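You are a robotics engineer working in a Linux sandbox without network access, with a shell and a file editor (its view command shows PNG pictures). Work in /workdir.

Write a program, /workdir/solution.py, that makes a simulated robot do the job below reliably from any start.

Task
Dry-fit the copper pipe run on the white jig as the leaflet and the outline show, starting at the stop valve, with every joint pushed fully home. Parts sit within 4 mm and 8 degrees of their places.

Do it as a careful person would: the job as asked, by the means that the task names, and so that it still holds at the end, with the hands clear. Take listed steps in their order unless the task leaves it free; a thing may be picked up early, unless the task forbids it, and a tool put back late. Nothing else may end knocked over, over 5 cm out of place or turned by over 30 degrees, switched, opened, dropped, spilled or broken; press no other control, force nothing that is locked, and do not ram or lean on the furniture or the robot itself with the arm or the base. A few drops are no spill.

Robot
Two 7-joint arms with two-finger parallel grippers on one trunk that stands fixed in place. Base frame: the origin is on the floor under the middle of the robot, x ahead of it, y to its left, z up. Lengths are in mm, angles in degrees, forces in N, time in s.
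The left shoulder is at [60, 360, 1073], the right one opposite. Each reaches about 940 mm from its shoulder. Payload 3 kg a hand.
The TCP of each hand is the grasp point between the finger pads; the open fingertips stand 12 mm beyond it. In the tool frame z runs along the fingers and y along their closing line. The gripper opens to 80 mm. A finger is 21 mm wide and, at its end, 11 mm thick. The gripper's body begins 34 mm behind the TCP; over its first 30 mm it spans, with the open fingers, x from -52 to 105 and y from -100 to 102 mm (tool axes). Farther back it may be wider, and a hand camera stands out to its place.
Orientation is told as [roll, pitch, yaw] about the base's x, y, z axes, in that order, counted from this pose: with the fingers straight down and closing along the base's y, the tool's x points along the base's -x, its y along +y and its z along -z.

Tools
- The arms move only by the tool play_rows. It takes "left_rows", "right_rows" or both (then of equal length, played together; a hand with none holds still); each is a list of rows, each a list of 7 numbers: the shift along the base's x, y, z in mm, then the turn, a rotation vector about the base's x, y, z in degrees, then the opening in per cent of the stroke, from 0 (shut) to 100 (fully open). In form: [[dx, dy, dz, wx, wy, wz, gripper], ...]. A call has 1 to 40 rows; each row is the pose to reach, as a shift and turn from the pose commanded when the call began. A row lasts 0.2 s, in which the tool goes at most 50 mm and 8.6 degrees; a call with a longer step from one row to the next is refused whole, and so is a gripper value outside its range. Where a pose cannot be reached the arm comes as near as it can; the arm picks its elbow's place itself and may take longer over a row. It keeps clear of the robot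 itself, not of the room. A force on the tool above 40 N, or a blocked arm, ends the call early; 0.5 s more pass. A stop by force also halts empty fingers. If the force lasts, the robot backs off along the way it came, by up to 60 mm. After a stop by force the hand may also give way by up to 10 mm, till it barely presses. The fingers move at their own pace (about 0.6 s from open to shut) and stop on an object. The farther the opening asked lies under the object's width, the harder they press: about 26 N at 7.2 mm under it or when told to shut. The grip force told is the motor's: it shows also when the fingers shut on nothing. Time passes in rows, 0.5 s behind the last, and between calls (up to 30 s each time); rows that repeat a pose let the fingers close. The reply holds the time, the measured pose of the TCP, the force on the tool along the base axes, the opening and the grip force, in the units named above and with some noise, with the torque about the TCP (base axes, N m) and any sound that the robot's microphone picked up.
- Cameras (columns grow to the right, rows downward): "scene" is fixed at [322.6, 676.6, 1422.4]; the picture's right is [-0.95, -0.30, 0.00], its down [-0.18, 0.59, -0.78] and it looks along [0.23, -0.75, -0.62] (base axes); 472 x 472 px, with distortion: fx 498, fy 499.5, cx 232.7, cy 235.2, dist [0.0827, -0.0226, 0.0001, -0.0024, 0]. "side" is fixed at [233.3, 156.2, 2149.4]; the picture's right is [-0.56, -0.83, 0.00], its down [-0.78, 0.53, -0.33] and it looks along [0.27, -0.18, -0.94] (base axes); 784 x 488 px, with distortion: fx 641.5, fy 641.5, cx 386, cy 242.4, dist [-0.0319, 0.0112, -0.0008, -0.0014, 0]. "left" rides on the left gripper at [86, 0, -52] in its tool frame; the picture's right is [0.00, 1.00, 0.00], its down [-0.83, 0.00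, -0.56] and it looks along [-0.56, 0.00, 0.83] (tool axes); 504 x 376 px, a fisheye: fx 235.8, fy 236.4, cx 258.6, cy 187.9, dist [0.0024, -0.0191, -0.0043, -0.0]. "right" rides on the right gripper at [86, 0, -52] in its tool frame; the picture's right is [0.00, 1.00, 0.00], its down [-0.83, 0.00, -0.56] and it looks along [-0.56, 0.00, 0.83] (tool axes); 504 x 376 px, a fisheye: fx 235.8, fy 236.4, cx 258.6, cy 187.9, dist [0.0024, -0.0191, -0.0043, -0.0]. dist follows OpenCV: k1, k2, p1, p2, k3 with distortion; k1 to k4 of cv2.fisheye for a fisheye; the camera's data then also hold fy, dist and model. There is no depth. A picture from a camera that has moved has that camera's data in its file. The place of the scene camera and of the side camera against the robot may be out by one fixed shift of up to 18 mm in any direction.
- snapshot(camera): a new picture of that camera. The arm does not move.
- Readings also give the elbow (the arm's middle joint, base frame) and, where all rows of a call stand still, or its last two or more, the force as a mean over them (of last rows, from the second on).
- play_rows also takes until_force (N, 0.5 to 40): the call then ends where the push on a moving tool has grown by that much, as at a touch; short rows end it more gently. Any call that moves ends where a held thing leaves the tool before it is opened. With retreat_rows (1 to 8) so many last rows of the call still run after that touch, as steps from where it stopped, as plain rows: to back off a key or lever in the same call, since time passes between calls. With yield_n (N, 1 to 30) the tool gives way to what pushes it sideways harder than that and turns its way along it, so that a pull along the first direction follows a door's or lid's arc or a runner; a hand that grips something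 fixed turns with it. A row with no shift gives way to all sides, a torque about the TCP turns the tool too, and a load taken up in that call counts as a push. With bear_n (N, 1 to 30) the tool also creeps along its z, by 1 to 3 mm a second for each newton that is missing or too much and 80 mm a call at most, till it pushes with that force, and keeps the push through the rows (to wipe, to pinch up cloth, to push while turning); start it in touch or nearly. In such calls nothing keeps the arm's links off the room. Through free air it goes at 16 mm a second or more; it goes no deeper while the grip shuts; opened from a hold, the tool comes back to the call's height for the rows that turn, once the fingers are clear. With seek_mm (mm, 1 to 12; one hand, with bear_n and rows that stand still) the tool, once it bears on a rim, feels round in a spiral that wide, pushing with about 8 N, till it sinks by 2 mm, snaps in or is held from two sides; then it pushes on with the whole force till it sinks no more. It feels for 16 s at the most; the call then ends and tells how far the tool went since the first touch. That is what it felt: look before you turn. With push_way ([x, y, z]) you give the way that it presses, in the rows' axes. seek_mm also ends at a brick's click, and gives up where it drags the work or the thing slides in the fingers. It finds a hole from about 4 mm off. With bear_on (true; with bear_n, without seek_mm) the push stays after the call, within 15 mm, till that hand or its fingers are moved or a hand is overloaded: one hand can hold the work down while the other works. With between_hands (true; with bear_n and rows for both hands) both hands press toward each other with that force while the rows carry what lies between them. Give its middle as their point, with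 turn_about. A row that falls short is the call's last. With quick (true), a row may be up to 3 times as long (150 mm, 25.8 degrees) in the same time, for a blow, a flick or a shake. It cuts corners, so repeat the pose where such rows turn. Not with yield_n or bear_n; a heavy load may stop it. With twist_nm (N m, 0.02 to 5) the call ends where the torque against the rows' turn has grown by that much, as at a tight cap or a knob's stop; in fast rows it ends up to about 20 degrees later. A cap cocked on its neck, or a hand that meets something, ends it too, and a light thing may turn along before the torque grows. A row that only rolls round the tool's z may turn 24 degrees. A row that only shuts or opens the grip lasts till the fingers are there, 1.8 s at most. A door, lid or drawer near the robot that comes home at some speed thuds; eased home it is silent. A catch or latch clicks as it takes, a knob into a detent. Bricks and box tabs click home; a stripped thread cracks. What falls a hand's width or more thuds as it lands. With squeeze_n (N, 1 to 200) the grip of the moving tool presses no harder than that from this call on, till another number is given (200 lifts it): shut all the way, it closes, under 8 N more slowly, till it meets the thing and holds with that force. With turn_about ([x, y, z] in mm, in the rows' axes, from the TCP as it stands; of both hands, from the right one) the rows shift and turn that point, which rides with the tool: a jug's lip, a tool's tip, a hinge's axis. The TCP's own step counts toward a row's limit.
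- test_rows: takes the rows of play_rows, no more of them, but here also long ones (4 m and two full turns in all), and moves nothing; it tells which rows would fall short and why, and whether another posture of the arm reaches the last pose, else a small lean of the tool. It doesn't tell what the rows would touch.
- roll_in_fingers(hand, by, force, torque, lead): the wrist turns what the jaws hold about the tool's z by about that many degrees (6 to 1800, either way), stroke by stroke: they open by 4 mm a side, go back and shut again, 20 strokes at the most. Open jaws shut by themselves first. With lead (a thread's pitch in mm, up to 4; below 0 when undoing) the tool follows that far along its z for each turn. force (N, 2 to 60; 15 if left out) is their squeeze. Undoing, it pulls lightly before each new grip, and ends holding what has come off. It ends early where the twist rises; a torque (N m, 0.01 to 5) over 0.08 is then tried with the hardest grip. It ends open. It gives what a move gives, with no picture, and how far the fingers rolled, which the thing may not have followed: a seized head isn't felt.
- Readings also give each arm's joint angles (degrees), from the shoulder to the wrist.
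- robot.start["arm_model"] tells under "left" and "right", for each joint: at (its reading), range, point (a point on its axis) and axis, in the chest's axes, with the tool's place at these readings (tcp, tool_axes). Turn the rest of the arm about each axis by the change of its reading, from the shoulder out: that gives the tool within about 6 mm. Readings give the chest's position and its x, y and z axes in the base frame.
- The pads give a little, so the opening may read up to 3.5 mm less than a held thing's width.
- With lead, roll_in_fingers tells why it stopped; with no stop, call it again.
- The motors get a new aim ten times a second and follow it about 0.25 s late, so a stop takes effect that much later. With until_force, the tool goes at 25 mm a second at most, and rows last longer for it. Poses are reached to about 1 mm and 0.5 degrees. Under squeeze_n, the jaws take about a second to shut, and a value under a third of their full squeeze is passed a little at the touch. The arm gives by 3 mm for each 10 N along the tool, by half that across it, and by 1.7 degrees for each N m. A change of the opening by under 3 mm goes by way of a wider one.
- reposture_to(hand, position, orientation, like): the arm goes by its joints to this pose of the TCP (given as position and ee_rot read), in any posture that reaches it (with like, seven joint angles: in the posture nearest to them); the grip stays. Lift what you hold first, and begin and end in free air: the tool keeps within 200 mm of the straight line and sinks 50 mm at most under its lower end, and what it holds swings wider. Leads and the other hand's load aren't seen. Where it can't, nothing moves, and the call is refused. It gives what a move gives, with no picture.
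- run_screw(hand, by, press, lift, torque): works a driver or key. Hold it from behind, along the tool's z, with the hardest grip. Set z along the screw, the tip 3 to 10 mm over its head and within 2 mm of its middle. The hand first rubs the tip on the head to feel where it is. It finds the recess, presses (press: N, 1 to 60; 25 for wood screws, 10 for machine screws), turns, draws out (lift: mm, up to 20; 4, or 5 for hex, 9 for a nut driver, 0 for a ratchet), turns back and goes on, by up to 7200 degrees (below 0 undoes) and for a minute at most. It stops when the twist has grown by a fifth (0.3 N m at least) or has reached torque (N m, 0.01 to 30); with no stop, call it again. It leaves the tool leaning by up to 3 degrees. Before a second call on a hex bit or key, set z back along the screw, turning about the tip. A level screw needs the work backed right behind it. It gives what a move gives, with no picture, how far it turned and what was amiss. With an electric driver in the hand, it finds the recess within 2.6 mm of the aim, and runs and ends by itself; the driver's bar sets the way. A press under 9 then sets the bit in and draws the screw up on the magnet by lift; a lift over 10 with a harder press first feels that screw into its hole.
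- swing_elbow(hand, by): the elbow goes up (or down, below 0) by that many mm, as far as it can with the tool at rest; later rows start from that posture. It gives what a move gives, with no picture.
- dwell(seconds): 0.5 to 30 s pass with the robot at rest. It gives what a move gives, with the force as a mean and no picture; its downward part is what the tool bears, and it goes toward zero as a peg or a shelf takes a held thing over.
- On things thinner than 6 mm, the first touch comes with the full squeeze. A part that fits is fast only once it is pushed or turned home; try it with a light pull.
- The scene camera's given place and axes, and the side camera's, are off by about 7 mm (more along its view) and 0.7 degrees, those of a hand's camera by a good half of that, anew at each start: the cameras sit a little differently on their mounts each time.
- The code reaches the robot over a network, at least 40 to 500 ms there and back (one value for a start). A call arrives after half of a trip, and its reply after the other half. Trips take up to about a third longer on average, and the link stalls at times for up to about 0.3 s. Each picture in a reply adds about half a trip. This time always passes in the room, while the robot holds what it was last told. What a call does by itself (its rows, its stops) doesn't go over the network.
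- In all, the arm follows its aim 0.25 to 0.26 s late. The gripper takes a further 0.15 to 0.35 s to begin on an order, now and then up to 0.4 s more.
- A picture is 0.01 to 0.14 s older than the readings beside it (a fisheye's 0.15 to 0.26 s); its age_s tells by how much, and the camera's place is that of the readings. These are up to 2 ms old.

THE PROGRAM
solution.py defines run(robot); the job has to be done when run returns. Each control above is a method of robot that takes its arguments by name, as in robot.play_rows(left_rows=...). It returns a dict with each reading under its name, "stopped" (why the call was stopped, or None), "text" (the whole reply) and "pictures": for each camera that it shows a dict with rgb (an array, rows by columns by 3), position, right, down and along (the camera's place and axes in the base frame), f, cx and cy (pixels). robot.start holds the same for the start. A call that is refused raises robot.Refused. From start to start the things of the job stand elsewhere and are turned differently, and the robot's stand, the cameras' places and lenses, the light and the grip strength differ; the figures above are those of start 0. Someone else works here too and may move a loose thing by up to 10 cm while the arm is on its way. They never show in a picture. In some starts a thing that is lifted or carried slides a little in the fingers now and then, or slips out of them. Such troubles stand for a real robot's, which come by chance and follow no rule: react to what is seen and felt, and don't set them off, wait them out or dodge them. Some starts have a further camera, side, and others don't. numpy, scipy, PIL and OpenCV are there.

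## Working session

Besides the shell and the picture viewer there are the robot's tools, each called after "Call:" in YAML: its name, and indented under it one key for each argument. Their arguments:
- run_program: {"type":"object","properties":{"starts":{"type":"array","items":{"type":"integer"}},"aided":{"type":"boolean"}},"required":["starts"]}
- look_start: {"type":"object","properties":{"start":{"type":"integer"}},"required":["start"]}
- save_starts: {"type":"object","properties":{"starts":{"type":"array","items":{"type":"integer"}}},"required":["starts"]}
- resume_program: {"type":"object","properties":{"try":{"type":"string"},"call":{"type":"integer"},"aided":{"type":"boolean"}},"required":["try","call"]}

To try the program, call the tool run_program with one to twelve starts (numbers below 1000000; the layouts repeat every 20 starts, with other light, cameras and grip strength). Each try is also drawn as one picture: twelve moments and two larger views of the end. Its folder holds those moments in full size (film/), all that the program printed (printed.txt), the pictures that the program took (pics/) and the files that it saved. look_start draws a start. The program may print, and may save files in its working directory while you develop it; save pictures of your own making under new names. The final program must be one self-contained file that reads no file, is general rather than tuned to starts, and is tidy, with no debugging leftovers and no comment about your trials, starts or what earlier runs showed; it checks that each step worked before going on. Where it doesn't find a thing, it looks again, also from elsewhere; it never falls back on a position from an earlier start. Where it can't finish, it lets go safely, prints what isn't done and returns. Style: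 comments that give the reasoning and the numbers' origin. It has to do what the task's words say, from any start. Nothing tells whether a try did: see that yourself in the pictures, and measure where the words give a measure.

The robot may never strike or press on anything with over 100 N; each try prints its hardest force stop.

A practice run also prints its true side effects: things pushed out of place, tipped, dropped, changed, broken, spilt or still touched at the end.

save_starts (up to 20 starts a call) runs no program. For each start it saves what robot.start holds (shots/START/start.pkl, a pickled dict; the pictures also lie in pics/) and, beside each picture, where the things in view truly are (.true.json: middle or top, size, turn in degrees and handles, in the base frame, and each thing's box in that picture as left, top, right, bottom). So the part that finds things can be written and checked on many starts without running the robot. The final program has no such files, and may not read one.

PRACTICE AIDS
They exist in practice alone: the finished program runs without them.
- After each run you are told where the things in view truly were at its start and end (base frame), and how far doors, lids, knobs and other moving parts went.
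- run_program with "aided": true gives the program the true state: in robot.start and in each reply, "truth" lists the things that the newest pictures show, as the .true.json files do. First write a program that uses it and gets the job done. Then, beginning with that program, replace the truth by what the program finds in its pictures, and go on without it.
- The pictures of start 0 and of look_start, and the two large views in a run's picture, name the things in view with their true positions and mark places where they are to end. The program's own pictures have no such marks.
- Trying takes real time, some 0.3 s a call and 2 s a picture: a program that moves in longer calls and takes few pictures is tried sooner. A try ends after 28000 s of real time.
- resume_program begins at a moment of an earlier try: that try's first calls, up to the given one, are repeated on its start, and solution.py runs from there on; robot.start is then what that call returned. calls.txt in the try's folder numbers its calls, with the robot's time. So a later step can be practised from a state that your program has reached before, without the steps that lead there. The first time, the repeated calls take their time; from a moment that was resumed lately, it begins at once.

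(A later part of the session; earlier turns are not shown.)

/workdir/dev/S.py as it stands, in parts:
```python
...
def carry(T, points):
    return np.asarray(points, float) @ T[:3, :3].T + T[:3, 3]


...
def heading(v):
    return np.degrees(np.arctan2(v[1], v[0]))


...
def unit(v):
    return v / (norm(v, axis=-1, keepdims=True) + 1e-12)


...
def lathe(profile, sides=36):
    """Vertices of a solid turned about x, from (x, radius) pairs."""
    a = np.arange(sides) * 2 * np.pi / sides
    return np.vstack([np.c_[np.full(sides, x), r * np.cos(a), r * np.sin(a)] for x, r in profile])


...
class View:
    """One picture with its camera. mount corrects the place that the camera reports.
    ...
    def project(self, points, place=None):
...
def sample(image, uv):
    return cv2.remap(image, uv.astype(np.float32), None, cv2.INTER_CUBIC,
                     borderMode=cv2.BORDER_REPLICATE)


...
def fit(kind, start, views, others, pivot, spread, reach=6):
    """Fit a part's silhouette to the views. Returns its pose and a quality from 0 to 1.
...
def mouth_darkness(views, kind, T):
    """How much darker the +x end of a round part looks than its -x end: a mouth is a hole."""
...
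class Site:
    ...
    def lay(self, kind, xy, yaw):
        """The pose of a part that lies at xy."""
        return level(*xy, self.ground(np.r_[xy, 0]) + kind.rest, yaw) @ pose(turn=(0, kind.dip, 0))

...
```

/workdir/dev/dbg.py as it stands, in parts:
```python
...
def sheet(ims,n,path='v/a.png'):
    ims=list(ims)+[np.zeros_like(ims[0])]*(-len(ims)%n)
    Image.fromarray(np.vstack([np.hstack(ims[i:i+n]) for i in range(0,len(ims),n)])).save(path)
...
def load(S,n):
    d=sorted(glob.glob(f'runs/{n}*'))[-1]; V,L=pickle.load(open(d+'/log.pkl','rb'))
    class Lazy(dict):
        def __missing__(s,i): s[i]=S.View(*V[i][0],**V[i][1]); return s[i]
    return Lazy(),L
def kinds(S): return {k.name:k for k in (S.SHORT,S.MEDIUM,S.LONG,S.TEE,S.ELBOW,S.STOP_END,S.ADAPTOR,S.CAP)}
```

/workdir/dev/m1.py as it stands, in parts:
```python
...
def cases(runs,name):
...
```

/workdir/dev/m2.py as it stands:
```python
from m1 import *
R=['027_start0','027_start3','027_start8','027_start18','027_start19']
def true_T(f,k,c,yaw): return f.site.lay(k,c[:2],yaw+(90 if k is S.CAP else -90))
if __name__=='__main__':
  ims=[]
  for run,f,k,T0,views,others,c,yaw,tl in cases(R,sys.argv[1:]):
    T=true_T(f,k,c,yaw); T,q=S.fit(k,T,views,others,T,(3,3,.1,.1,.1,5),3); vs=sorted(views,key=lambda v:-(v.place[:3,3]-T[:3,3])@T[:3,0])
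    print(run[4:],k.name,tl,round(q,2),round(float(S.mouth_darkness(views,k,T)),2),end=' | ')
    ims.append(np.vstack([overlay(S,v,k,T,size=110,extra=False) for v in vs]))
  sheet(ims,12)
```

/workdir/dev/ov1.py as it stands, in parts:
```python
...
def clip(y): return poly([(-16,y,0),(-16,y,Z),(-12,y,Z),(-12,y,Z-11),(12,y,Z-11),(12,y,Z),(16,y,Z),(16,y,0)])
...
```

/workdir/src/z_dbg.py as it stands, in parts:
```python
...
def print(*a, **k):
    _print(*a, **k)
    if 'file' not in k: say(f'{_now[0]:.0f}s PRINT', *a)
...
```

```bash
cd /workdir && cat > dev/m4.py <<'E'
from m1 import *
from m2 import true_T
import pickle
R=['027_start0','027_start3','027_start8','027_start18','027_start19']
out=[]
for run,f,k,T0,views,others,c,yaw,tl in cases(R,['thread cap','stop end','adaptor']):
    T=true_T(f,k,c,yaw); T,q=S.fit(k,T,views,others,T,(3,3,.1,.1,.1,5),3)
    F=f.site.lay(k,T[:2,3],S.heading(T[:3,0])+180); F,q2=S.fit(k,F,views,others,F,(10,10,2,.1,.1,20),7)
    out.append((run,k.name,T,F,q,q2,views))
pickle.dump([(r,k,T,F,q,q2,[(v.data,v.reported,v.place,v.rgb) for v in vs]) for r,k,T,F,q,q2,vs in out],open('/tmp/small.pkl','wb'))
E
python dev/m4.py; cat > dev/m5.py <<'E'
from m1 import *
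import pickle
ks=kinds(S)
for r,k,T,F,q,q2,vs in pickle.load(open('/tmp/small.pkl','rb')):
    k=ks[k]; views=[]
    for d,rep,pl,rgb in vs:
        v=S.View(d); v.place=pl; v.rgb=rgb; views.append(v)
    def feats(T):
        out=[]
        for sign in (1,-1):
            view=max(views,key=lambda v: sign*S.unit(v.place[:3,3]-T[:3,3])@T[:3,0])
            def sh(p): return np.log(S.sample(view.rgb[...,0].copy(),view.project(S.carry(T,p))[None])[0]+5)
            inner=sh(S.lathe([(sign*k.nose,r) for r in (2,5,8)],12))
            top=sh(np.array([(x,13*np.sin(a),13*np.cos(a)) for x in (-4,0,4) for a in (-.6,-.3,0,.3,.6)]))
            out.append([np.median(top)-np.median(inner), np.median(top)-np.percentile(inner,20), np.std(inner), np.percentile(inner,80)-np.percentile(inner,20)])
        return np.subtract(*out)
    print(r[4:],k.name[:6],f'{q:.2f} {q2:.2f}',feats(T).round(2),feats(F).round(2), round(float(S.mouth_darkness(views,k,T)),2), round(float(S.mouth_darkness(views,k,F)),2))
E
python dev/m5.py | sort -k2,2 -s
```

```text
start0 adapto 0.80 0.44 [1.48 1.61 0.28 0.21] [-1.09 -1.23 -0.09 -0.27] 1.14 -1.15
start3 adapto 0.71 0.40 [1.33 1.45 0.2  0.21] [-0.88 -1.04 -0.15 -0.27] 1.03 -0.93
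start8 adapto 0.74 0.39 [1.81 1.89 0.15 0.32] [-1.26 -1.43 -0.11 -0.25] 1.33 -1.28
start18 adapto 0.73 0.46 [1.29 1.39 0.23 0.06] [-0.71 -0.95 -0.24 -0.5 ] 1.34 -1.0
start19 adapto 0.80 0.43 [1.61 1.68 0.25 0.31] [-1.4  -1.41 -0.19 -0.32] 1.27 -1.45
start0 stop e 0.76 0.59 [1.77 2.05 0.38 0.57] [-1.41 -1.83 -0.61 -1.09] 1.6 -1.24
start0 stop e 0.68 0.49 [1.63 1.9  0.27 0.64] [-1.64 -2.01 -0.56 -1.31] 1.5 -1.46
start0 stop e 0.88 0.62 [2.22 2.43 0.24 0.52] [-1.93 -2.35 -0.6  -1.4 ] 2.23 -1.97
start3 stop e 0.83 0.62 [-0.05  0.01  0.05  0.17] [-0.07 -0.12 -0.02 -0.09] -0.05 -0.03
start3 stop e 0.77 0.62 [1.78 1.98 0.29 0.72] [-1.19 -1.86 -0.52 -1.13] 1.59 -0.84
start3 stop e 0.90 0.74 [1.72 1.63 0.05 0.08] [-1.68 -1.99 -0.48 -0.96] 1.72 -1.6
start8 stop e 0.80 0.61 [ 0.08 -0.25 -0.05 -0.13] [ 0.07  0.02 -0.14 -0.33] 0.14 0.04
start8 stop e 0.67 0.77 [-1.55 -1.91 -0.54 -1.17] [1.61 1.9  0.21 0.71] -1.46 1.51
start8 stop e 0.77 0.54 [1.97 2.4  0.26 0.72] [-1.6  -1.96 -0.57 -1.11] 1.75 -1.53
start8 stop e 0.83 0.66 [1.86 1.96 0.08 0.22] [-1.77 -2.04 -0.54 -0.96] 1.64 -1.56
start18 stop e 0.87 0.64 [1.97 2.29 0.28 0.66] [-1.44 -1.88 -0.6  -1.1 ] 1.85 -1.42
start18 stop e 0.78 0.60 [-0.13  0.05  0.22  0.47] [-0.59 -0.5   0.04  0.09] -0.19 -0.47
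start18 stop e 0.72 0.60 [0.15 0.11 0.21 0.19] [-0.39 -0.33  0.    0.11] -0.02 -0.21
start18 stop e 0.76 0.66 [1.82 2.02 0.19 0.57] [-1.42 -2.09 -0.52 -1.15] 1.94 -1.48
start19 stop e 0.84 0.62 [-0.14 -0.02  0.21  0.34] [ 0.06 -0.13 -0.3  -0.31] -0.03 -0.03
start19 stop e 0.84 0.56 [1.9  2.28 0.28 0.59] [-1.44 -1.73 -0.52 -0.95] 1.53 -1.31
start19 stop e 0.87 0.72 [1.93 2.18 0.2  0.46] [-1.77 -2.06 -0.46 -0.84] 1.75 -1.67
start0 thread 0.90 0.89 [0.49 0.59 0.04 0.08] [-0.52 -0.58 -0.05 -0.06] 0.7 -0.02
start0 thread 1.00 1.00 [-0.19 -0.2   0.04  0.07] [ 0.17  0.14 -0.06 -0.11] 0.26 0.31
start0 thread 1.00 1.00 [0.17 0.32 0.12 0.16] [-0.2  -0.32 -0.12 -0.13] 0.48 0.1
start3 thread 0.89 0.87 [ 0.42  0.4  -0.02 -0.06] [-0.45 -0.43 -0.02  0.01] 0.72 -0.08
start3 thread 1.00 1.00 [-0.02 -0.05  0.01  0.04] [ 0.02 -0.01 -0.03 -0.1 ] 0.2 0.32
start3 thread 1.00 1.00 [-0.26 -0.25 -0.01 -0.02] [ 0.25  0.22  0.01 -0.01] 0.04 0.43
start3 thread 1.00 1.00 [-0.    0.12  0.07  0.09] [-0.03 -0.13 -0.09 -0.09] 0.26 -0.02
start8 thread 0.94 0.97 [0.55 0.56 0.   0.01] [-0.54 -0.53 -0.04  0.01] 0.84 -0.1
start8 thread 1.00 1.00 [0.17 0.16 0.03 0.03] [-0.19 -0.19 -0.04 -0.04] 0.58 0.29
start8 thread 1.00 1.00 [0.41 0.38 0.07 0.06] [-0.41 -0.44 -0.09 -0.16] 0.72 0.03
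start18 thread 0.90 0.93 [0.5  0.56 0.02 0.02] [-0.51 -0.48 -0.05  0.02] 0.69 0.1
start18 thread 1.00 1.00 [0.51 0.49 0.05 0.06] [-0.51 -0.52 -0.06 -0.08] 0.86 0.09
start19 thread 0.94 0.96 [0.64 0.66 0.   0.04] [-0.65 -0.66 -0.03 -0.06] 0.79 -0.06
start19 thread 1.00 1.00 [-0.13 -0.16 -0.02 -0.01] [ 0.11  0.13 -0.   -0.01] 0.34 0.3
```

```bash
cd /workdir && cat > dev/m6.py <<'E'
from m1 import *
import pickle,cv2
ks=kinds(S); ims=[]
for r,k,T,F,q,q2,vs in pickle.load(open('/tmp/small.pkl','rb')):
    k=ks[k]; views=[]
    if k is not S.CAP: continue
    for d,rep,pl,rgb in vs:
        v=S.View(d); v.place=pl; v.rgb=rgb; views.append(v)
    def feats(T,show=False):
        out=[]; col=[]
        for sign in (1,-1):
            view=max(views,key=lambda v: sign*S.unit(v.place[:3,3]-T[:3,3])@T[:3,0])
            def sh(p): return np.log(S.sample(view.rgb[...,0].copy(),view.project(S.carry(T,p))[None])[0]+5)
            ring=lambda r: sh(S.lathe([(sign*k.nose,r)],24))
            prof=np.array([ring(r) for r in (3,6,8,11,11.5)])
            out.append([np.median(prof[3]-prof[2]),np.median(prof[4]-prof[2]),np.mean(prof[4]-prof[1])])
            g=np.arange(-16,16,.3); P=np.stack(np.meshgrid(sign*9,g,-g,indexing='ij'),-1)[0].transpose(1,0,2)
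            col.append(np.clip(S.sample(view.rgb,view.project(S.carry(T,P))),0,255).astype(np.uint8))
        if show: ims.append(np.vstack(col))
        return np.array(out)
    a=feats(T,True); b=feats(F)
    print(r[4:],k.name[:6],a[0].round(2),a[1].round(2),(a[0]-a[1]).round(2),(b[0]-b[1]).round(2))
sheet(ims,7)
E
python dev/m6.py
```

```text
start0 thread [0.48 0.5  0.49] [-0.01 -0.03 -0.05] [0.49 0.53 0.54] [-0.14 -0.27 -0.22]
start0 thread [0.05 0.15 0.14] [-0.02 -0.    0.  ] [0.07 0.16 0.13] [ 0.05 -0.06 -0.03]
start0 thread [0.31 0.39 0.33] [0.03 0.08 0.06] [0.28 0.31 0.27] [-0.07 -0.18 -0.14]
start3 thread [0.41 0.47 0.48] [-0.01 -0.   -0.02] [0.42 0.47 0.51] [-0.22 -0.29 -0.29]
start3 thread [0.25 0.26 0.27] [0.02 0.04 0.04] [0.23 0.22 0.24] [-0.12 -0.2  -0.16]
start3 thread [0.12 0.24 0.13] [0.01 0.02 0.01] [0.11 0.23 0.12] [0.09 0.03 0.12]
start3 thread [0.34 0.43 0.43] [-0.04 -0.   -0.  ] [0.38 0.43 0.43] [-0.14 -0.24 -0.26]
start8 thread [0.52 0.62 0.62] [ 0.   -0.02 -0.04] [0.52 0.64 0.66] [-0.09 -0.29 -0.23]
start8 thread [0.11 0.22 0.2 ] [0.03 0.11 0.07] [0.07 0.12 0.13] [-0.02 -0.1  -0.08]
start8 thread [0.21 0.34 0.28] [-0.03 -0.01 -0.02] [0.24 0.35 0.3 ] [-0.   -0.14 -0.1 ]
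start18 thread [0.42 0.54 0.55] [-0.01 -0.   -0.  ] [0.42 0.54 0.55] [-0.12 -0.12 -0.18]
start18 thread [0.07 0.12 0.16] [-0.03 -0.04 -0.05] [0.1  0.17 0.21] [ 0.01  0.01 -0.04]
start19 thread [0.31 0.37 0.4 ] [-0.04 -0.07 -0.06] [0.36 0.43 0.45] [-0.1  -0.19 -0.21]
start19 thread [0.13 0.22 0.18] [-0.01 -0.05 -0.05] [0.14 0.27 0.23] [ 0.03 -0.02 -0.03]
```

View /workdir/v/a.png

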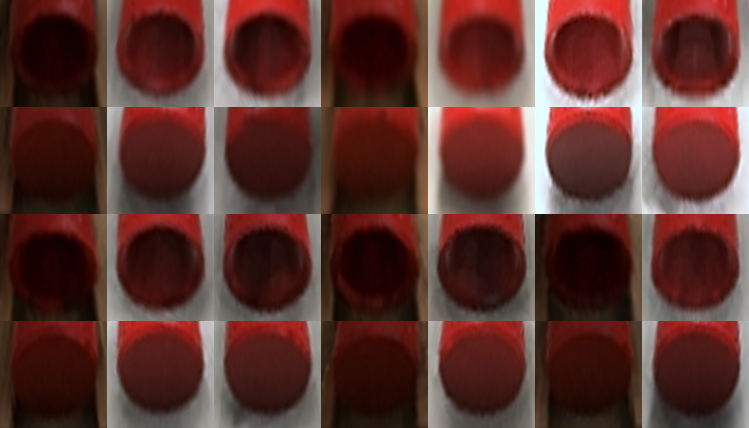

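```bash
cd /workdir && cat > dev/m6.py <<'E'
from m1 import *
import pickle,cv2
ks=kinds(S); ims=[]
for r,k,T,F,q,q2,vs in pickle.load(open('/tmp/small.pkl','rb')):
    k=ks[k]; views=[]
    for d,rep,pl,rgb in vs:
        v=S.View(d); v.place=pl; v.rgb=rgb; views.append(v)
    def feats(T):
        out=[]
        for sign in (1,-1):
            view=max(views,key=lambda v: sign*S.unit(v.place[:3,3]-T[:3,3])@T[:3,0])
            red=np.log(cv2.GaussianBlur(view.rgb[...,0],(0,0),.7)+5)
            def sh(p): return S.sample(red,view.project(S.carry(T,p))[None])[0]
            o=[]
            for rs in ((3,6,8,9),(3,6,8,10)):
                P=S.lathe([(sign*k.nose,r) for r in rs],24); v=sh(P); A=np.c_[P[:,1:],np.ones(len(P))]
                o.append(np.log(np.mean(abs(v-A@np.linalg.lstsq(A,v,rcond=None)[0]))))
            # level band only: the end's place along the axis doesn't matter there
            P=np.array([(sign*k.nose,y,z) for z in (-3,0,3) for y in np.arange(-11,11.1,1)]); v=sh(P).reshape(3,-1).mean(0)
            o.append(np.log(abs(np.diff(v)).sum())); o.append(np.mean([v[0],v[-1]])-np.median(v))
            o.append(v.std())
            out.append(o)
        return np.array(out)
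    a=feats(T); b=feats(F)
    print(r[4:],k.name[:6],(a[0]-a[1]).round(2),(b[0]-b[1]).round(2))
E
python dev/m6.py | sort -k2,2 -s
```

```text
start0 adapto [0.43 0.48 0.63 0.8  0.14] [-0.28 -0.3  -0.09 -0.3   0.02]
start3 adapto [0.27 0.41 0.39 0.88 0.12] [-0.17 -0.22 -0.36 -0.29  0.02]
start8 adapto [0.45 0.55 0.89 1.08 0.18] [-0.28 -0.34 -0.41 -0.53 -0.08]
start18 adapto [0.7  0.7  0.65 1.09 0.23] [-0.28 -0.34 -0.34 -0.24 -0.01]
start19 adapto [0.36 0.4  0.55 1.08 0.15] [-0.34 -0.38 -0.36 -0.37 -0.1 ]
start0 stop e [0.6  0.66 0.54 1.4  0.12] [-1.91 -1.92 -0.84 -0.92 -0.19]
start0 stop e [0.65 0.67 0.29 1.72 0.04] [-2.29 -2.27 -0.74 -1.15 -0.16]
start0 stop e [1.6  1.68 2.8  1.57 0.52] [-1.63 -1.63 -2.44 -1.3  -0.53]
start3 stop e [ 0.08  0.02 -0.42 -0.2  -0.02] [0.03 0.17 0.37 0.05 0.06]
start3 stop e [1.12 1.12 0.53 1.46 0.09] [-1.96 -1.83 -0.98 -0.44 -0.07]
start3 stop e [0.61 0.74 2.66 1.4  0.45] [-1.06 -1.03 -2.29 -1.3  -0.43]
start8 stop e [-0.38 -0.41 -0.67 -0.24 -0.11] [-0.57 -0.5  -0.15  0.13  0.01]
start8 stop e [-1.37 -1.32 -1.37 -1.21 -0.44] [0.88 0.96 1.65 1.13 0.34]
start8 stop e [0.77 0.82 0.23 1.74 0.05] [-2.21 -2.22 -0.89 -1.   -0.25]
start8 stop e [1.44 1.49 2.75 0.92 0.32] [-1.98 -1.82 -1.69 -0.99 -0.36]
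start18 stop e [0.69 0.68 0.32 1.95 0.08] [-1.98 -1.89 -0.78 -1.   -0.27]
start18 stop e [ 0.98  1.12  2.2  -0.38  0.26] [-0.16 -0.14 -0.51 -0.17  0.03]
start18 stop e [ 0.62  0.66  1.12 -0.16  0.26] [ 0.47  0.6   0.04 -0.17  0.04]
start18 stop e [0.66 0.77 2.45 1.62 0.48] [-1.25 -1.3  -1.39 -1.5  -0.47]
start19 stop e [ 0.89  0.85  0.41 -0.04  0.2 ] [-2.27 -2.14 -1.48 -0.07 -0.16]
start19 stop e [0.54 0.48 0.25 1.7  0.03] [-2.18 -2.01 -0.74 -0.68 -0.12]
start19 stop e [0.61 0.71 1.84 1.31 0.32] [-0.89 -0.96 -1.79 -1.18 -0.46]
start0 thread [0.87 1.19 3.11 0.41 0.16] [-0.91 -1.14 -2.38 -0.33 -0.13]
start0 thread [0.43 0.61 1.9  0.19 0.11] [-0.73 -0.8  -2.23 -0.16 -0.1 ]
start0 thread [1.98 2.01 2.28 0.18 0.15] [-2.01 -1.73 -2.37 -0.15 -0.13]
start3 thread [0.85 1.37 2.12 0.47 0.16] [-0.93 -1.16 -1.96 -0.37 -0.14]
start3 thread [0.61 0.87 1.39 0.1  0.09] [-0.64 -0.74 -1.59 -0.07 -0.09]
start3 thread [0.84 0.96 1.69 0.13 0.05] [-1.01 -0.87 -1.45 -0.08 -0.03]
start3 thread [1.39 1.55 2.36 0.34 0.15] [-1.45 -1.46 -2.38 -0.25 -0.12]
start8 thread [0.97 1.34 2.63 0.53 0.18] [-1.1  -1.21 -2.22 -0.43 -0.15]
start8 thread [0.62 0.88 1.76 0.23 0.09] [-1.02 -0.88 -1.69 -0.19 -0.08]
start8 thread [1.25 1.41 2.19 0.34 0.16] [-1.6  -1.62 -2.27 -0.26 -0.15]
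start18 thread [1.72 1.94 2.41 0.43 0.15] [-1.83 -1.85 -2.25 -0.3  -0.14]
start18 thread [1.32 1.37 1.93 0.24 0.14] [-1.58 -1.62 -2.05 -0.15 -0.13]
start19 thread [0.72 1.   2.33 0.38 0.13] [-0.91 -1.03 -2.47 -0.29 -0.11]
start19 thread [0.22 0.36 1.89 0.19 0.07] [-0.56 -0.54 -1.76 -0.11 -0.05]
```

```bash
cd /workdir && cat dev/ctx.py; ls runs/027_start8; grep -n "force" runs/027_start8/calls.txt | grep -v until_force | head; grep -n -i "40 N\|overload\|above" runs/027_start8/calls.txt runs/027_start8/trace.txt | head; python dev/ctx.py "out of reach" 14 6 027_start18
```

```text
import sys,re
pat,b,a=sys.argv[1],int(sys.argv[2]),int(sys.argv[3]); skip=r'^   elbow|^   measured|  pick #|^   fair|^   tight|take_stock'
for run in sys.argv[4:]:
    L=[re.sub(r' \[\d+\](?= )','',l.rstrip()) for l in open(f'/workdir/runs/{run}/trace.txt') if not re.search(skip,l)]; print('==',run); show=set()
    for i,l in enumerate(L):
        if re.search(pat,l): show|=set(range(max(0,i-b),min(len(L),i+a+1)))
    for i in sorted(show): print(('' if i-1 in show else '> ')+re.sub(r'; the commanded.*|the \w+ arm didn.t get there: stopped in|\.0\b| \[\d+\](?= )','',L[i]).replace('-0 ','0 ')[:170])
calls.txt
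film
film.png
log.pkl
pics
printed.txt
solution.py
trace.txt
== 027_start18
>    blocked [-1.7 1.1 0.3] [-0.2 -1]
   blocked [-1.4 1 0.1] [0.5 -1]
   blocked [-1.8 1.1 0.2] [-1 -0.2]
   blocked [-0.9 1 1.6] [-0.5 0.8]
   blocked [-1.2 1 -0] [-0.8 -1]
   seen 7 0.87 gap 0.56 [3.5 0 0 0 0 4.7] # 679 true [3.1 -1.2 0.7] 5.00
   hold 0.93 0.43 [0.2 -0.2 -0.4 0 0.3 -0] # 682 true [0.4 -0.3 0.2] 90
   blocked [-1.8 2 -0.1] [0.2 -1.5]
   blocked [-1.8 1.5 2] [-1.2 0.2]
   blocked [-2.1 1.8 0.4] [-1 -1]
   blocked [-1.6 1.4 2.2] [-0.5 1]
   blocked [-0.6 3.1 0.1] [1 -1.5]
   blocked [-0.4 1.9 0.4] [-0.5 -1.8]
   blocked [-0.3 1.8 0.7] [-1.8 -0.5]
2818s PRINT Step 14: the right arm didn't get there: out of reach.
   seen 7 0.89 gap 2.14 [4.4 -1.4 0 0 0 5.8] # 692 true [3.1 -2.2 0.7] 6.00
2897s measure short pipe [421.6 47.5 762.7 0 0 -0.1] 0.61 # 706 true [-0.6 0.5 0.3] -90.00 90
2897s plan 14 1 right [-29 0 3.4 0 0 180] at [392.6 47.6 766.1 0 0 179.9]
2897s plan 14 0 right [-29 0 3.4 0 0 180] at [392.6 47.6 766.1 0 0 179.9]
2930s grip 20.50
   hold 0.87 1.21 [-1 0.3 0 0 0.2 0.2] # 708 true [-1 0.2 -0.1] 90
```

```bash
cd /workdir && awk '/insert \[[0-9]+\] 13/{f=1} f{print}' runs/027_start8/trace.txt | cut -c1-150 | head -70
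```

```text
2268s insert [1] 13
   elbow l [10 32 21 101 -15 50 -142] [28 31 1 101 -1 48 -151]
   seen 13 0.85 gap 0.29 [0.7 -2.0 -0.0 -0.1 -0.0 1.2] # 830 true [0.4 -1.9 0.6] 1.00
   elbow l [48 40 -14 101 14 41 -63] [36 39 -1 101 0 40 -54]
2328s grip [0] 20.80
2333s adjust [4] 6 left [704.8 -101.9 803.5 11.8 -9.8 -92.0]
   elbow l [27 34 15 102 -11 46 -103] [38 33 2 102 -1 46 -109]
   seen 7 0.89 gap 0.97 [-0.1 -0.2 -0.1 -0.0 -0.0 0.3] # 834 true [0.0 -0.3 -0.4] 0.00
   elbow l [60 28 -23 100 13 54 32] [41 26 -1 100 1 54 40]
   elbow l [29 -8 -8 142 -2 46 22] [-3 -9 23 142 5 47 17]
   elbow l [-23 -26 -8 151 -4 55 -28] [-35 -26 3 151 2 55 -33]
   elbow r [-11 -26 11 151 6 55 -5] [-15 -26 15 150 8 55 -6]
   elbow r [-21 -7 16 140 3 47 11] [-42 -8 37 140 7 47 8]
   elbow r [-44 6 37 131 -5 44 26] [13 5 -20 131 3 44 21]
   elbow r [9 35 -22 101 17 47 39] [18 38 -33 101 26 49 33]
   elbow r [11 36 -25 101 20 47 -4] [19 39 -35 100 28 49 -9]
   elbow r [11 37 -25 101 20 46 -59] [17 39 -32 101 27 48 -63]
   elbow r [10 37 -24 101 20 46 -100] [16 39 -30 101 26 47 -103]
   elbow r [13 38 -27 101 23 46 -115] [16 40 -31 101 26 47 -117]
   elbow r [11 46 -29 88 26 52 -117] [15 48 -35 88 32 54 -120]
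   measured 0.92 0.92
2400s measure [2] short pipe [772.9 -540.7 764.5 0.0 -0.0 1.4] 0.57 # 848 true [0.1 -0.3 0.5] -89.00 90
2400s plan [5] 14 0 right [-0.0 0.6 3.3 0.0 -10.0 -90.0] at [772.9 -540.6 767.9 0.0 -3.0 -88.6] relay [622.2 -51.8 766.3 0.0 1.5 45.0]
   elbow r [28 48 -46 99 43 52 -58] [18 42 -33 100 30 47 -51]
   elbow r [26 48 -43 99 41 50 19] [17 43 -31 100 30 45 25]
   pick # 849 0.84 [0.5 0.2 -0.0 0.0 0.0 0.0]
2434s grip [0] 75.20
   elbow r [37 35 -11 104 9 42 -9] [26 34 1 104 -1 42 -2]
   elbow r [39 39 -15 101 14 42 76] [25 38 0 101 0 41 85]
   measured 0.97 0.97
2468s measure [2] short pipe [623.5 -50.1 762.6 -0.0 0.0 135.2] 0.61 # 861 true [-0.5 0.1 0.4] 45.00 90
2468s plan [1] 14 0 right [29.0 0.0 3.4 0.0 -0.0 0.0] at [602.9 -29.7 766.0 -0.0 0.0 135.2]
   elbow r [-2 43 36 106 -35 44 -82] [30 35 2 107 -2 38 -103]
   pick # 862 0.95 [-0.3 0.1 -0.0 -0.0 0.0 -0.1]
2497s grip [0] 20.70
   elbow r [36 43 -24 100 25 43 -1] [15 39 -1 101 1 40 13]
   hold 0.95 0.81 [-0.8 0.3 -0.1 -0.0 -0.5 0.1] # 863 true [-0.3 -0.4 0.8] 91
   fair 0.93
   tight [-0.7 0.2 -0.1 -0.0 -0.2 0.1]
   touched 0.53
     stop [2.0 0.0 -0.1] [-1.2 -0.2 -0.3]
   blocked [2.1 0.0 -0.6] [0.0 -0.2]
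     stop [1.8 -0.1 0.5] [-1.0 -0.4 0.2]
   blocked [1.9 -0.1 0.4] [0.0 0.2]
     stop [1.9 -0.2 -0.5] [-0.9 -3.2 1.1]
   blocked [1.9 -0.1 -0.5] [-0.8 -0.2]
   seen 7 0.77 gap 0.38 [3.3 -0.2 -0.0 0.0 -0.0 2.9] # 869 true [3.0 -0.3 0.6] 4.00
   hold 0.91 0.35 [-0.3 0.2 0.0 0.0 -0.6 -0.1] # 872 true [0.2 -0.5 0.2] 91
   fair 0.91
   tight [-0.2 0.1 -0.0 0.0 -0.3 -0.0]
   touched 1.87
   blocked [-1.6 1.7 -0.7] [1.0 0.0]
   blocked [-1.4 0.3 0.9] [-1.0 0.0]
   blocked [-1.5 0.9 -0.4] [-1.0 -0.8]
   blocked [-1.7 1.3 -1.8] [-0.2 -1.5]
   blocked [-1.7 0.4 1.1] [-1.0 0.5]
   seen 7 0.75 gap -0.14 [3.0 0.3 -0.0 0.0 -0.0 3.0] # 878 true [2.0 -0.3 0.6] 3.00
   hold 0.89 0.42 [-0.2 -0.1 0.4 0.0 -0.3 -0.1] # 881 true [0.1 -0.5 -0.0] 90
   fair 0.91
   tight [-0.1 -0.1 0.2 0.0 -0.2 -0.1]
   blocked [-1.6 0.9 -0.3] [-1.2 -0.8]
   blocked [-1.1 0.6 1.2] [-1.2 0.5]
   blocked [-1.0 1.1 -0.2] [-0.5 -1.8]
   blocked [-1.0 0.3 2.3] [-1.0 1.5]
   blocked [0.4 0.9 -0.2] [-1.8 -0.2]
   blocked [-0.4 0.9 -0.1] [-1.2 -1.5]
   blocked [0.0 2.4 -0.5] [0.2 -1.8]
   seen 7 0.78 gap 0.82 [4.0 -1.1 -0.0 0.0 0.1 5.1] # 887 true [3.0 -2.3 0.6] 6.00
2668s PRINT Step 14: the short pipe didn't find its joint.
2692s take_stock [0] 15 v 148 thre(580,-526,178) adap(585,-461,-179) shor(622,-46,-0)
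```

```bash
cd /workdir && ls -t dev | head -30; ls -t *.py x* 2>/dev/null; tail -60 runs/026_start2/solution.py | head -70; head -5 runs/027_start8/calls.txt | cut -c1-200; wc -l runs/027_start8/calls.txt
```

```text
m6.py
m5.py
m4.py
m3.py
m2.py
ctx.py
st.py
S.py
mall.sh
mock.py
m1.py
p1.py
k1.py
t2.py
t1.py
b2.py
b1.py
w1.py
h3.py
h4.py
h2.py
h1.py
outl.pkl
cal6.py
cal5.py
cal4.py
t7.py
t6.py
cal3.py
cal2.py
solution.py
ed.py
truth_tab.py
def run(robot):
    s = robot.start
    print(s["right_position"], s["right_ee_rot"], s["right_width"], s["right_force"], s["right_ft_torque"], s["stopped"])
    robot.snapshot(camera="right")
1 2.3 s play_rows
2 4.7 s play_rows
3 5.8 s reposture_to
4 7.1 s reposture_to
5 10.2 s play_rows
3190 runs/027_start8/calls.txt
```

```bash
cd /workdir && cat dev/mock.py dev/mall.sh; for r in 022_start3 023_start3 024_start2 025_start22; do echo == $r; awk '/^def run\(robot\)/{n++} n>=2' runs/$r/solution.py | tail -n +7 | head -40; done
```

```text
"""kinematic mock: python dev/mock.py K [seed]"""
import sys;sys.path.insert(0,'dev')
import S,pickle,time,traceback; import numpy as np
from numpy.linalg import norm,inv
from t1 import truth
K=int(sys.argv[1]); rng=np.random.default_rng(int(sys.argv[2]) if len(sys.argv)>2 else 0); VERB=len(sys.argv)>3
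JIG={0:(662,161),1:(662,61),2:(612,111),3:(562,11),4:(512,111),5:(562,161),6:(612,161),7:(512,111),8:(712,61),9:(612,161),10:(512,61),11:(512,111),12:(612,161),13:(562,11),14:(562,161),15:(562,161),16:(712,111),17:(612,161),18:(512,161),19:(712,161)}
jig=S.level(*JIG[K%20],752); tr=truth(K)
KINDS={'short':S.SHORT,'medium':S.MEDIUM,'long':S.LONG,'tee':S.TEE,'elbow':S.ELBOW,'end':S.STOP_END,'adaptor':S.ADAPTOR,'cap':S.CAP}
pipes=[t for t in tr if t['name'].endswith('copper pipe')]; byaw=pipes[0]['yaw']+90
board=S.level(*np.mean([t['centre'] for t in pipes],0)[:2],754,byaw)@S.pose((-87,0,0)); size=np.array([305.,340])
leaf=[t for t in tr if 'leaflet' in t['name']]
lf=S.level(*leaf[0]['centre'][:2],740,leaf[0]['yaw']+90)@S.pose((-96.5,0,0)) if leaf else jig@S.level(rng.uniform(165,180),-170,-12,rng.uniform(-4,4))
leaflet=S.Wall(lf[:3,3],lf[:3,:3]@S.unit(np.array([-1,0,.36])),lf[1,3]-(210 if leaf else 300)); wall=S.Wall(S.carry(jig,(0,-696,-12)),np.array([0,1.,0]))
world=S.Site(jig); world.boards.append((board,-size/2,size/2)); world.walls=[wall]
for t in tr:
    k=next((KINDS[w] for w in t['name'].split() if w in KINDS),None)
    if k and 'board' not in t['name'] and 'leaflet' not in t['name']:
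        yaw=t['yaw']+90 if k.is_pipe else t['yaw']-90 if k.is_round else t['yaw']
        T=S.level(*t['centre'],yaw)@S.pose(-k.middle*(1,1,0)); world.loose.append(S.Part(k,world.lay(k,T[:2,3],yaw)))
        if not k.is_round and t['tilt']>3: world.loose[-1].T=S.shifted(world.loose[-1].T,(0,0,-6))@S.pose(turn=np.array([1,-1,0])*t['tilt']*.707)
world.add_rails()
worst={}; cur=['']
def mark(name,v):
    if v<worst.get(name,(1e9,))[0]: worst[name]=(round(float(v)),cur[0],[f.name for f in traceback.extract_stack() if f.filename.endswith('S.py')][-5:-1])
def caps(a):
    T,_,el=a.chain(a.joints); w=a.wrist(T)[0]
    return np.vstack([np.linspace(el,w,5),S.carry(T,[(0,0,-70),(0,0,-150),(0,0,-230)])])
class Robot:
    class Refused(Exception): pass
    def __init__(s):
        s.start=pickle.load(open(f'shots/{K%20}/start.pkl','rb')); s.t=0; s.A={k:S.Arm(s,k) for k in ('left','right')}
        for k,a in s.A.items(): a.tool=a.chain(a.joints)[0]; a.aim=a.tool
        s.start=dict(s.start,**s.reply())
    def reply(s,stopped=None):
        r=dict(time=s.t,stopped=stopped,text='')
        for k,a in s.A.items():
            r[k+'_position']=a.tool[:3,3]; r[k+'_ee_rot']=S.Rotation.from_matrix((a.tool@S.DOWNWARD)[:3,:3]).as_euler('xyz',degrees=True)
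            r[k+'_width']=a.width; r[k+'_joint angles']=a.joints; r[k+'_force']=np.zeros(3)
        return r
    def watch(s,a,fast):
        T,_,el=a.chain(a.joints); lo,hi=a.model['range'].T
        mark('elbow-wall',(el-wall[0])@wall[1]-120); mark('wrist-wall',(a.wrist(T)[0]-wall[0])@wall[1]-105)
        mark('limit',np.minimum(a.joints-lo,hi-a.joints).min())
        corners=S.carry(T,S.hand_boxes(a.width)[:,S.CORNERS,range(3)].reshape(-1,3))
        mark('hand-wall',((corners-wall[0])@wall[1]).min())
        c=corners[(corners[:,2]<1005)&(corners[:,1]>leaflet.end)]
        if len(c): mark('hand-leaflet',((c-leaflet[0])@leaflet[1]).min())
        o=s.A['left' if a.side=='right' else 'right']; mark('hands',norm(caps(a)[:,None]-caps(o),axis=2).min())
        if fast and f.site and f.site.loose and T[2,3]<900:
            ob=f.site.obstacles(); w=f.site.walls; f.site.walls=[]
            mark('room',f.site.clearance(T,a.width,ob)); f.site.walls=w
            if f.held and a.side==f.arm.side:
                c=S.carry(T@inv(f.grasp),f.held.kind.cloud[::6]); near=ob[(abs(ob[:,:2]-T[:2,3])<130).all(1),:3]
                if len(near) and c[:,2].min()>775: mark('load',S.cKDTree(near).query(c)[0].min())
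    def ik(s,a,T):
        lo,hi=a.model['range'].T; q=a.joints
        for _ in range(6):
            P,J,_=a.chain(q); e=np.r_[(T-P)[:3,3],S.turn_between(P,T)]
            if norm(e)<.05: break
            free=np.ones(7)
            for _ in range(3):
                M=J*free; d=M.T@np.linalg.solve(M@M.T+.01*np.eye(6),e); over=((q+d<lo)|(q+d>hi))&(free>0)
                if not over.any(): break
                free[over]=0
            q=np.clip(q+d*min(1,15/(abs(d).max()+1e-9)),lo,hi)
        a.joints=q; a.tool=a.chain(q)[0]
    def play_rows(s,left_rows=None,right_rows=None,**o):
        a=s.A['left' if left_rows else 'right']; rows=np.array(left_rows or right_rows); A=a.aim; d=np.diff(np.vstack([np.zeros(7),rows]),axis=0)
        assert len(rows)<=40 and norm(d[:,:3],axis=1).max()<50 and 0<=rows[:,6].min() and rows[:,6].max()<=100,rows
        for r,dd in zip(rows,d):
            T=S.pose(turn=r[3:6])@A; T[:3,3]=A[:3,3]+r[:3]
            assert norm(S.turn_between(a.aim,T))<8.6
            a.aim=T; s.t+=.2
            if norm(dd[:6])>0 and ('until_force' not in o or r is rows[-1] or (r==rows[-1]).all()): s.ik(a,T); s.watch(a,norm(dd[:3])>11)
            a.width=r[6]*.8 if r[6]>0 else gripw[0]-2
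        s.t+=.8
        return s.reply()
    def reposture_to(s,hand,position,orientation,like):
        a=s.A[hand]; a.joints=np.clip(like,*a.model['range'].T); s.ik(a,a.aim); s.watch(a,False); s.t+=2; count['repost']+=1; return s.reply()
    def dwell(s,seconds): s.t+=seconds+.3; return s.reply()
gripw=[0]; count=S.Counter()
class V:
    def __init__(s,arm): s.place=s.reported=arm.tool@S.CAMERA; s.hand=[]; s.maps={}; s.data={'rgb':0}; count['look']+=1
    def plan(s,*a): return np.full((4,3),100),np.ones(4,bool)
S.Arm.look=lambda s,b=():V(s)
S.View=lambda d:None
S.find_jig=lambda v,h:(1,jig); S.locate=lambda v,j:(0,0); S.calibrate=lambda j,sh:(print('shots',len(sh)) if len(sh)<18 else 0,(jig,[np.eye(4)]*2))[1]
S.find_board=lambda v,t:(board,size,wall); S.find_leaflet=lambda v,t:[leaflet]
S.filling=lambda *a:1; S.mouth_darkness=lambda *a:0; S.note=lambda *a:None
def fit(kind,start,*a,**k):
    fr=sys._getframe(1)
    while fr.f_code.co_name.startswith('<'): fr=fr.f_back
    if fr.f_code.co_name=='measure':
        p=fr.f_locals['part']; return p.T,.8*(kind is p.kind)
    return start,.8
S.fit=fit
def stock(s,view,centre,half=200):
    if not s.site.loose and not s.site.placed: s.site.loose=list(world.loose)
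S.Fitter.take_stock=stock
_feel=S.Arm.feel
def feel(s,shift,force,pace=1):
    who=sys._getframe(1).f_code.co_name; shift=np.array(shift,float); L=norm(shift); u=shift/L; free=1e9
    if who=='lay_down': free=(s.tool@inv(f.grasp))[2,3]-752-f.held.kind.rest
    if who=='push': free=(f.site.goal(num[0])-s.tool@inv(f.grasp))[:3,3]@u
    if who=='adjust': free=0
    if free>1e-2: _feel(s,u*min(L,free),force,pace)
    return free<L
S.Arm.feel=feel
num=[0]
def wrap(name,pre=None,post=None):
    g=getattr(S.Fitter,name)
    def h(s,*a,**k):
        if pre: pre(*a)
        t=time.process_time()
        try: r=g(s,*a,**k)
        finally: cpu[name]+=time.process_time()-t
        if post: post(r,*a)
        return r
    setattr(S.Fitter,name,h)
cpu=S.Counter(); plans=[]
wrap('grip',lambda t,w,n:gripw.__setitem__(0,w))
wrap('do_step',lambda n,a:(num.__setitem__(0,n),cur.__setitem__(0,n)))
wrap('finish',lambda:cur.__setitem__(0,'fin'))
wrap('plan',post=lambda r,p,n,sl=0:plans.append(f"{n}{r[0].side[0]}{'>' if r[3] is not None else ''}{'/'*(r[1].width==37)}{'!'*sl}"))
wrap('viewpoint'); wrap('adjust')
_ca=S.Arm.check_arrival
def ca(s):
    T=s.aim
    try: _ca(s)
    except S.Trouble: print('  REACH',cur[0],s.side,[x.name for x in traceback.extract_stack() if x.filename.endswith('S.py')][-6:],np.r_[T[:3,3],S.Rotation.from_matrix((T@S.DOWNWARD)[:3,:3]).as_euler('xyz',degrees=True)].round(),s.joints.round(),s.strain(T)); raise
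S.Arm.check_arrival=ca
_adj=S.Fitter.adjust
def adj(s,*a):
    try: return _adj(s,*a)
    except S.Trouble as e: print('  adjust',a,e); raise
S.Fitter.adjust=adj
R=Robot(); f=S.Fitter(R)
_fin=S.Fitter.finish
def fin(s):
    for n in S.STEPS:
        if ALL: 
            try: s.adjust(n,3)
            except S.Trouble: pass
    _fin(s)
ALL=True; S.Fitter.finish=fin
if __name__=='__main__':
    S.Fitter.look_over=lambda s,*a:sys.exit('FAILED '+' '.join(plans)); print('==',K,JIG[K%20]); t0=time.process_time(); f.run()
    print(' '.join(plans),f'| sim {R.t:.0f}s cpu {time.process_time()-t0:.0f}',dict(count),{k:round(v) for k,v in cpu.items() if k in('plan','viewpoint','adjust')})
    lim={'elbow-wall':30,'wrist-wall':10,'limit':2,'hand-wall':6,'hand-leaflet':5,'hands':230,'room':2,'load':5}
    print({k:v[0] for k,v in worst.items()})
    for k,v in worst.items():
        if v[0]<lim[k]: print('  !!',k,v)
export OMP_NUM_THREADS=1 OPENBLAS_NUM_THREADS=1; mkdir -p /tmp/mk; cd /workdir
echo "$@" | tr ' ' '\n' | xargs -P2 -I{} sh -c 'python dev/mock.py {} > /tmp/mk/{} 2>&1'
for k in "$@"; do cat /tmp/mk/$k | cut -c1-330; done
== 022_start3
        print(tag, r['time'], np.median(a[60:110, 130:330].reshape(-1, 3), 0), a[40:330, 80:430].mean().round(), (a[..., 0] > 250).mean().round(3))
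    for k in range(3): snap('now')
    for k in range(2): robot.dwell(seconds=3); snap('wait')
    home = arm.aim
    arm.move(shifted(home, (60, 300, -100))); robot.dwell(seconds=.5)
    for k in range(2): snap('jig')
    robot.dwell(seconds=3); snap('jig wait')
    arm.move(home); robot.dwell(seconds=.5)
    for k in range(3): snap('back')
    robot.dwell(seconds=3); snap('wait')
== 023_start3
        print(tag, np.median(a[60:110, 130:330].reshape(-1, 3), 0), a[40:330, 80:430].mean().round(), (a[..., 0] > 250).mean().round(3))
    for k in range(3): snap('now')
    for k in range(2): robot.dwell(seconds=3); snap('wait')
    home = arm.aim
    arm.move(shifted(home, (60, 300, -100))); robot.dwell(seconds=.5)
    for k in range(2): snap('jig')
    robot.dwell(seconds=3); snap('jig wait')
    arm.move(home); robot.dwell(seconds=.5)
    for k in range(3): snap('back')
    robot.dwell(seconds=3); snap('wait')
== 024_start2

def _run(self):
    self.survey_jig(); self.survey_table(); site = self.site; arm = self.arms[0]; self.use(arm)
    p, n = site.walls[0]; top = site.jig[2, 3]
    x = site.jig[0, 3] - 20
    def touch(name, yaw, pitch, roll, d0, d1, gap=30):
        arm.opening = gap
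        T = tool_pose((x, p[1] + d0, top + 120), yaw, pitch, roll)
        self.travel(shifted(T, (0, 25, 0))); arm.settle(T)
        hit = arm.feel((0, d1 - d0, 0), 3, pace=.7); arm.play([arm.aim])
        print(name, yaw, pitch, roll, hit, 'dist', round((arm.tool[:3, 3] - p) @ n, 1), 'jigY', carry(inv(site.jig), arm.tool[:3, 3]).round(1), arm.force)
        arm.move(shifted(arm.aim, (0, 40, 0)))
    for a in [('body', 0, 0, 0, 112, 60), ('body', 0, 0, -10, 105, 55), ('body', 0, 0, -20, 95, 45), ('body', 0, 0, -30, 85, 35), ('body', 180, 0, 20, 95, 45), ('body', 180, 0, 0, 112, 60), ('tip', 90, 45, 0, 40, -30, 10)]:
        try: touch(*a)
        except Trouble as e: print(a, e)
    ELBOW.grips = ELBOW.grips[2:]
    for part in [q for q in site.loose if q.kind is ELBOW]:
      try:
        self.measure(part); ob = site.obstacles(but=part)
        c, g, tool = cheapest((g.cost + t[0], g, t[1]) for g in grasps(ELBOW) if (t := stance(site, arm, ELBOW, part.T, g, ob)))
        self.use(arm); arm.opening = 80; self.travel(tool @ pose((0, 0, -55))); arm.opening = 52
        arm.settle(tool @ pose((0, 0, -30))); print('blocked', arm.feel(tool[:3, 2] * 29, 7, pace=3)); arm.settle(tool); arm.shut(); print('width', arm.width, 'grasp', _fmt_tool(g.tool))
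        site.loose.remove(part); self.held, self.grasp, self.width = part, inv(part.T) @ tool, arm.width + 2
        arm.move(shifted(arm.aim, 20 * UP), pace=8)
        self.check_hold(site.jig @ level(-90, -113, 60, 45) @ g.tool); print('width', arm.width)
        self.put_aside()
      except Trouble as e: print(e)
Fitter.run = _run
== 025_start22

def _run(self):
    self.survey_jig(); self.survey_table(); site = self.site; arm = self.arms[0]; self.use(arm)
    DEBUG['calls'] = 1
    part = max((q for q in site.loose if q.kind is ELBOW), key=lambda q: -q.T[0, 3])
    for grip in (Grip(8.6, 8.6, 45, 37.5), Grip(10.5, 0, 0, 45), Grip(8.6, 8.6, 45, 37.5)):
      try:
        ELBOW.grips = [grip]
        self.measure(part); ob = site.obstacles(but=part)
        c, g, tool = cheapest((g.cost + t[0], g, t[1]) for g in grasps(ELBOW) if (t := stance(site, arm, ELBOW, part.T, g, ob)))
        self.use(arm); arm.opening = 80; self.travel(tool @ pose((0, 0, -55))); arm.opening = 62
        print('grasp', grip, _fmt_tool(g.tool), _fmt_tool(tool))
        arm.settle(tool @ pose((0, 0, -30))); b = arm.feel(tool[:3, 2] * 29, 7, pace=3); print('blocked', b, _fmt(inv(tool) @ arm.tool)); arm.look()
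        if b:
            arm.move(tool @ pose((0, 0, -40))); continue
        arm.settle(tool); arm.shut(); print('width', arm.width); arm.look()
        site.loose.remove(part); self.held, self.grasp, self.width = part, inv(part.T) @ tool, arm.width + 2
        arm.move(shifted(arm.aim, 20 * UP), pace=8)
        self.check_hold(site.jig @ level(-90, -113, 60, 45) @ g.tool); print('width', arm.width)
        self.put_aside()
      except Trouble as e: print(e)
Fitter.run = _run
```

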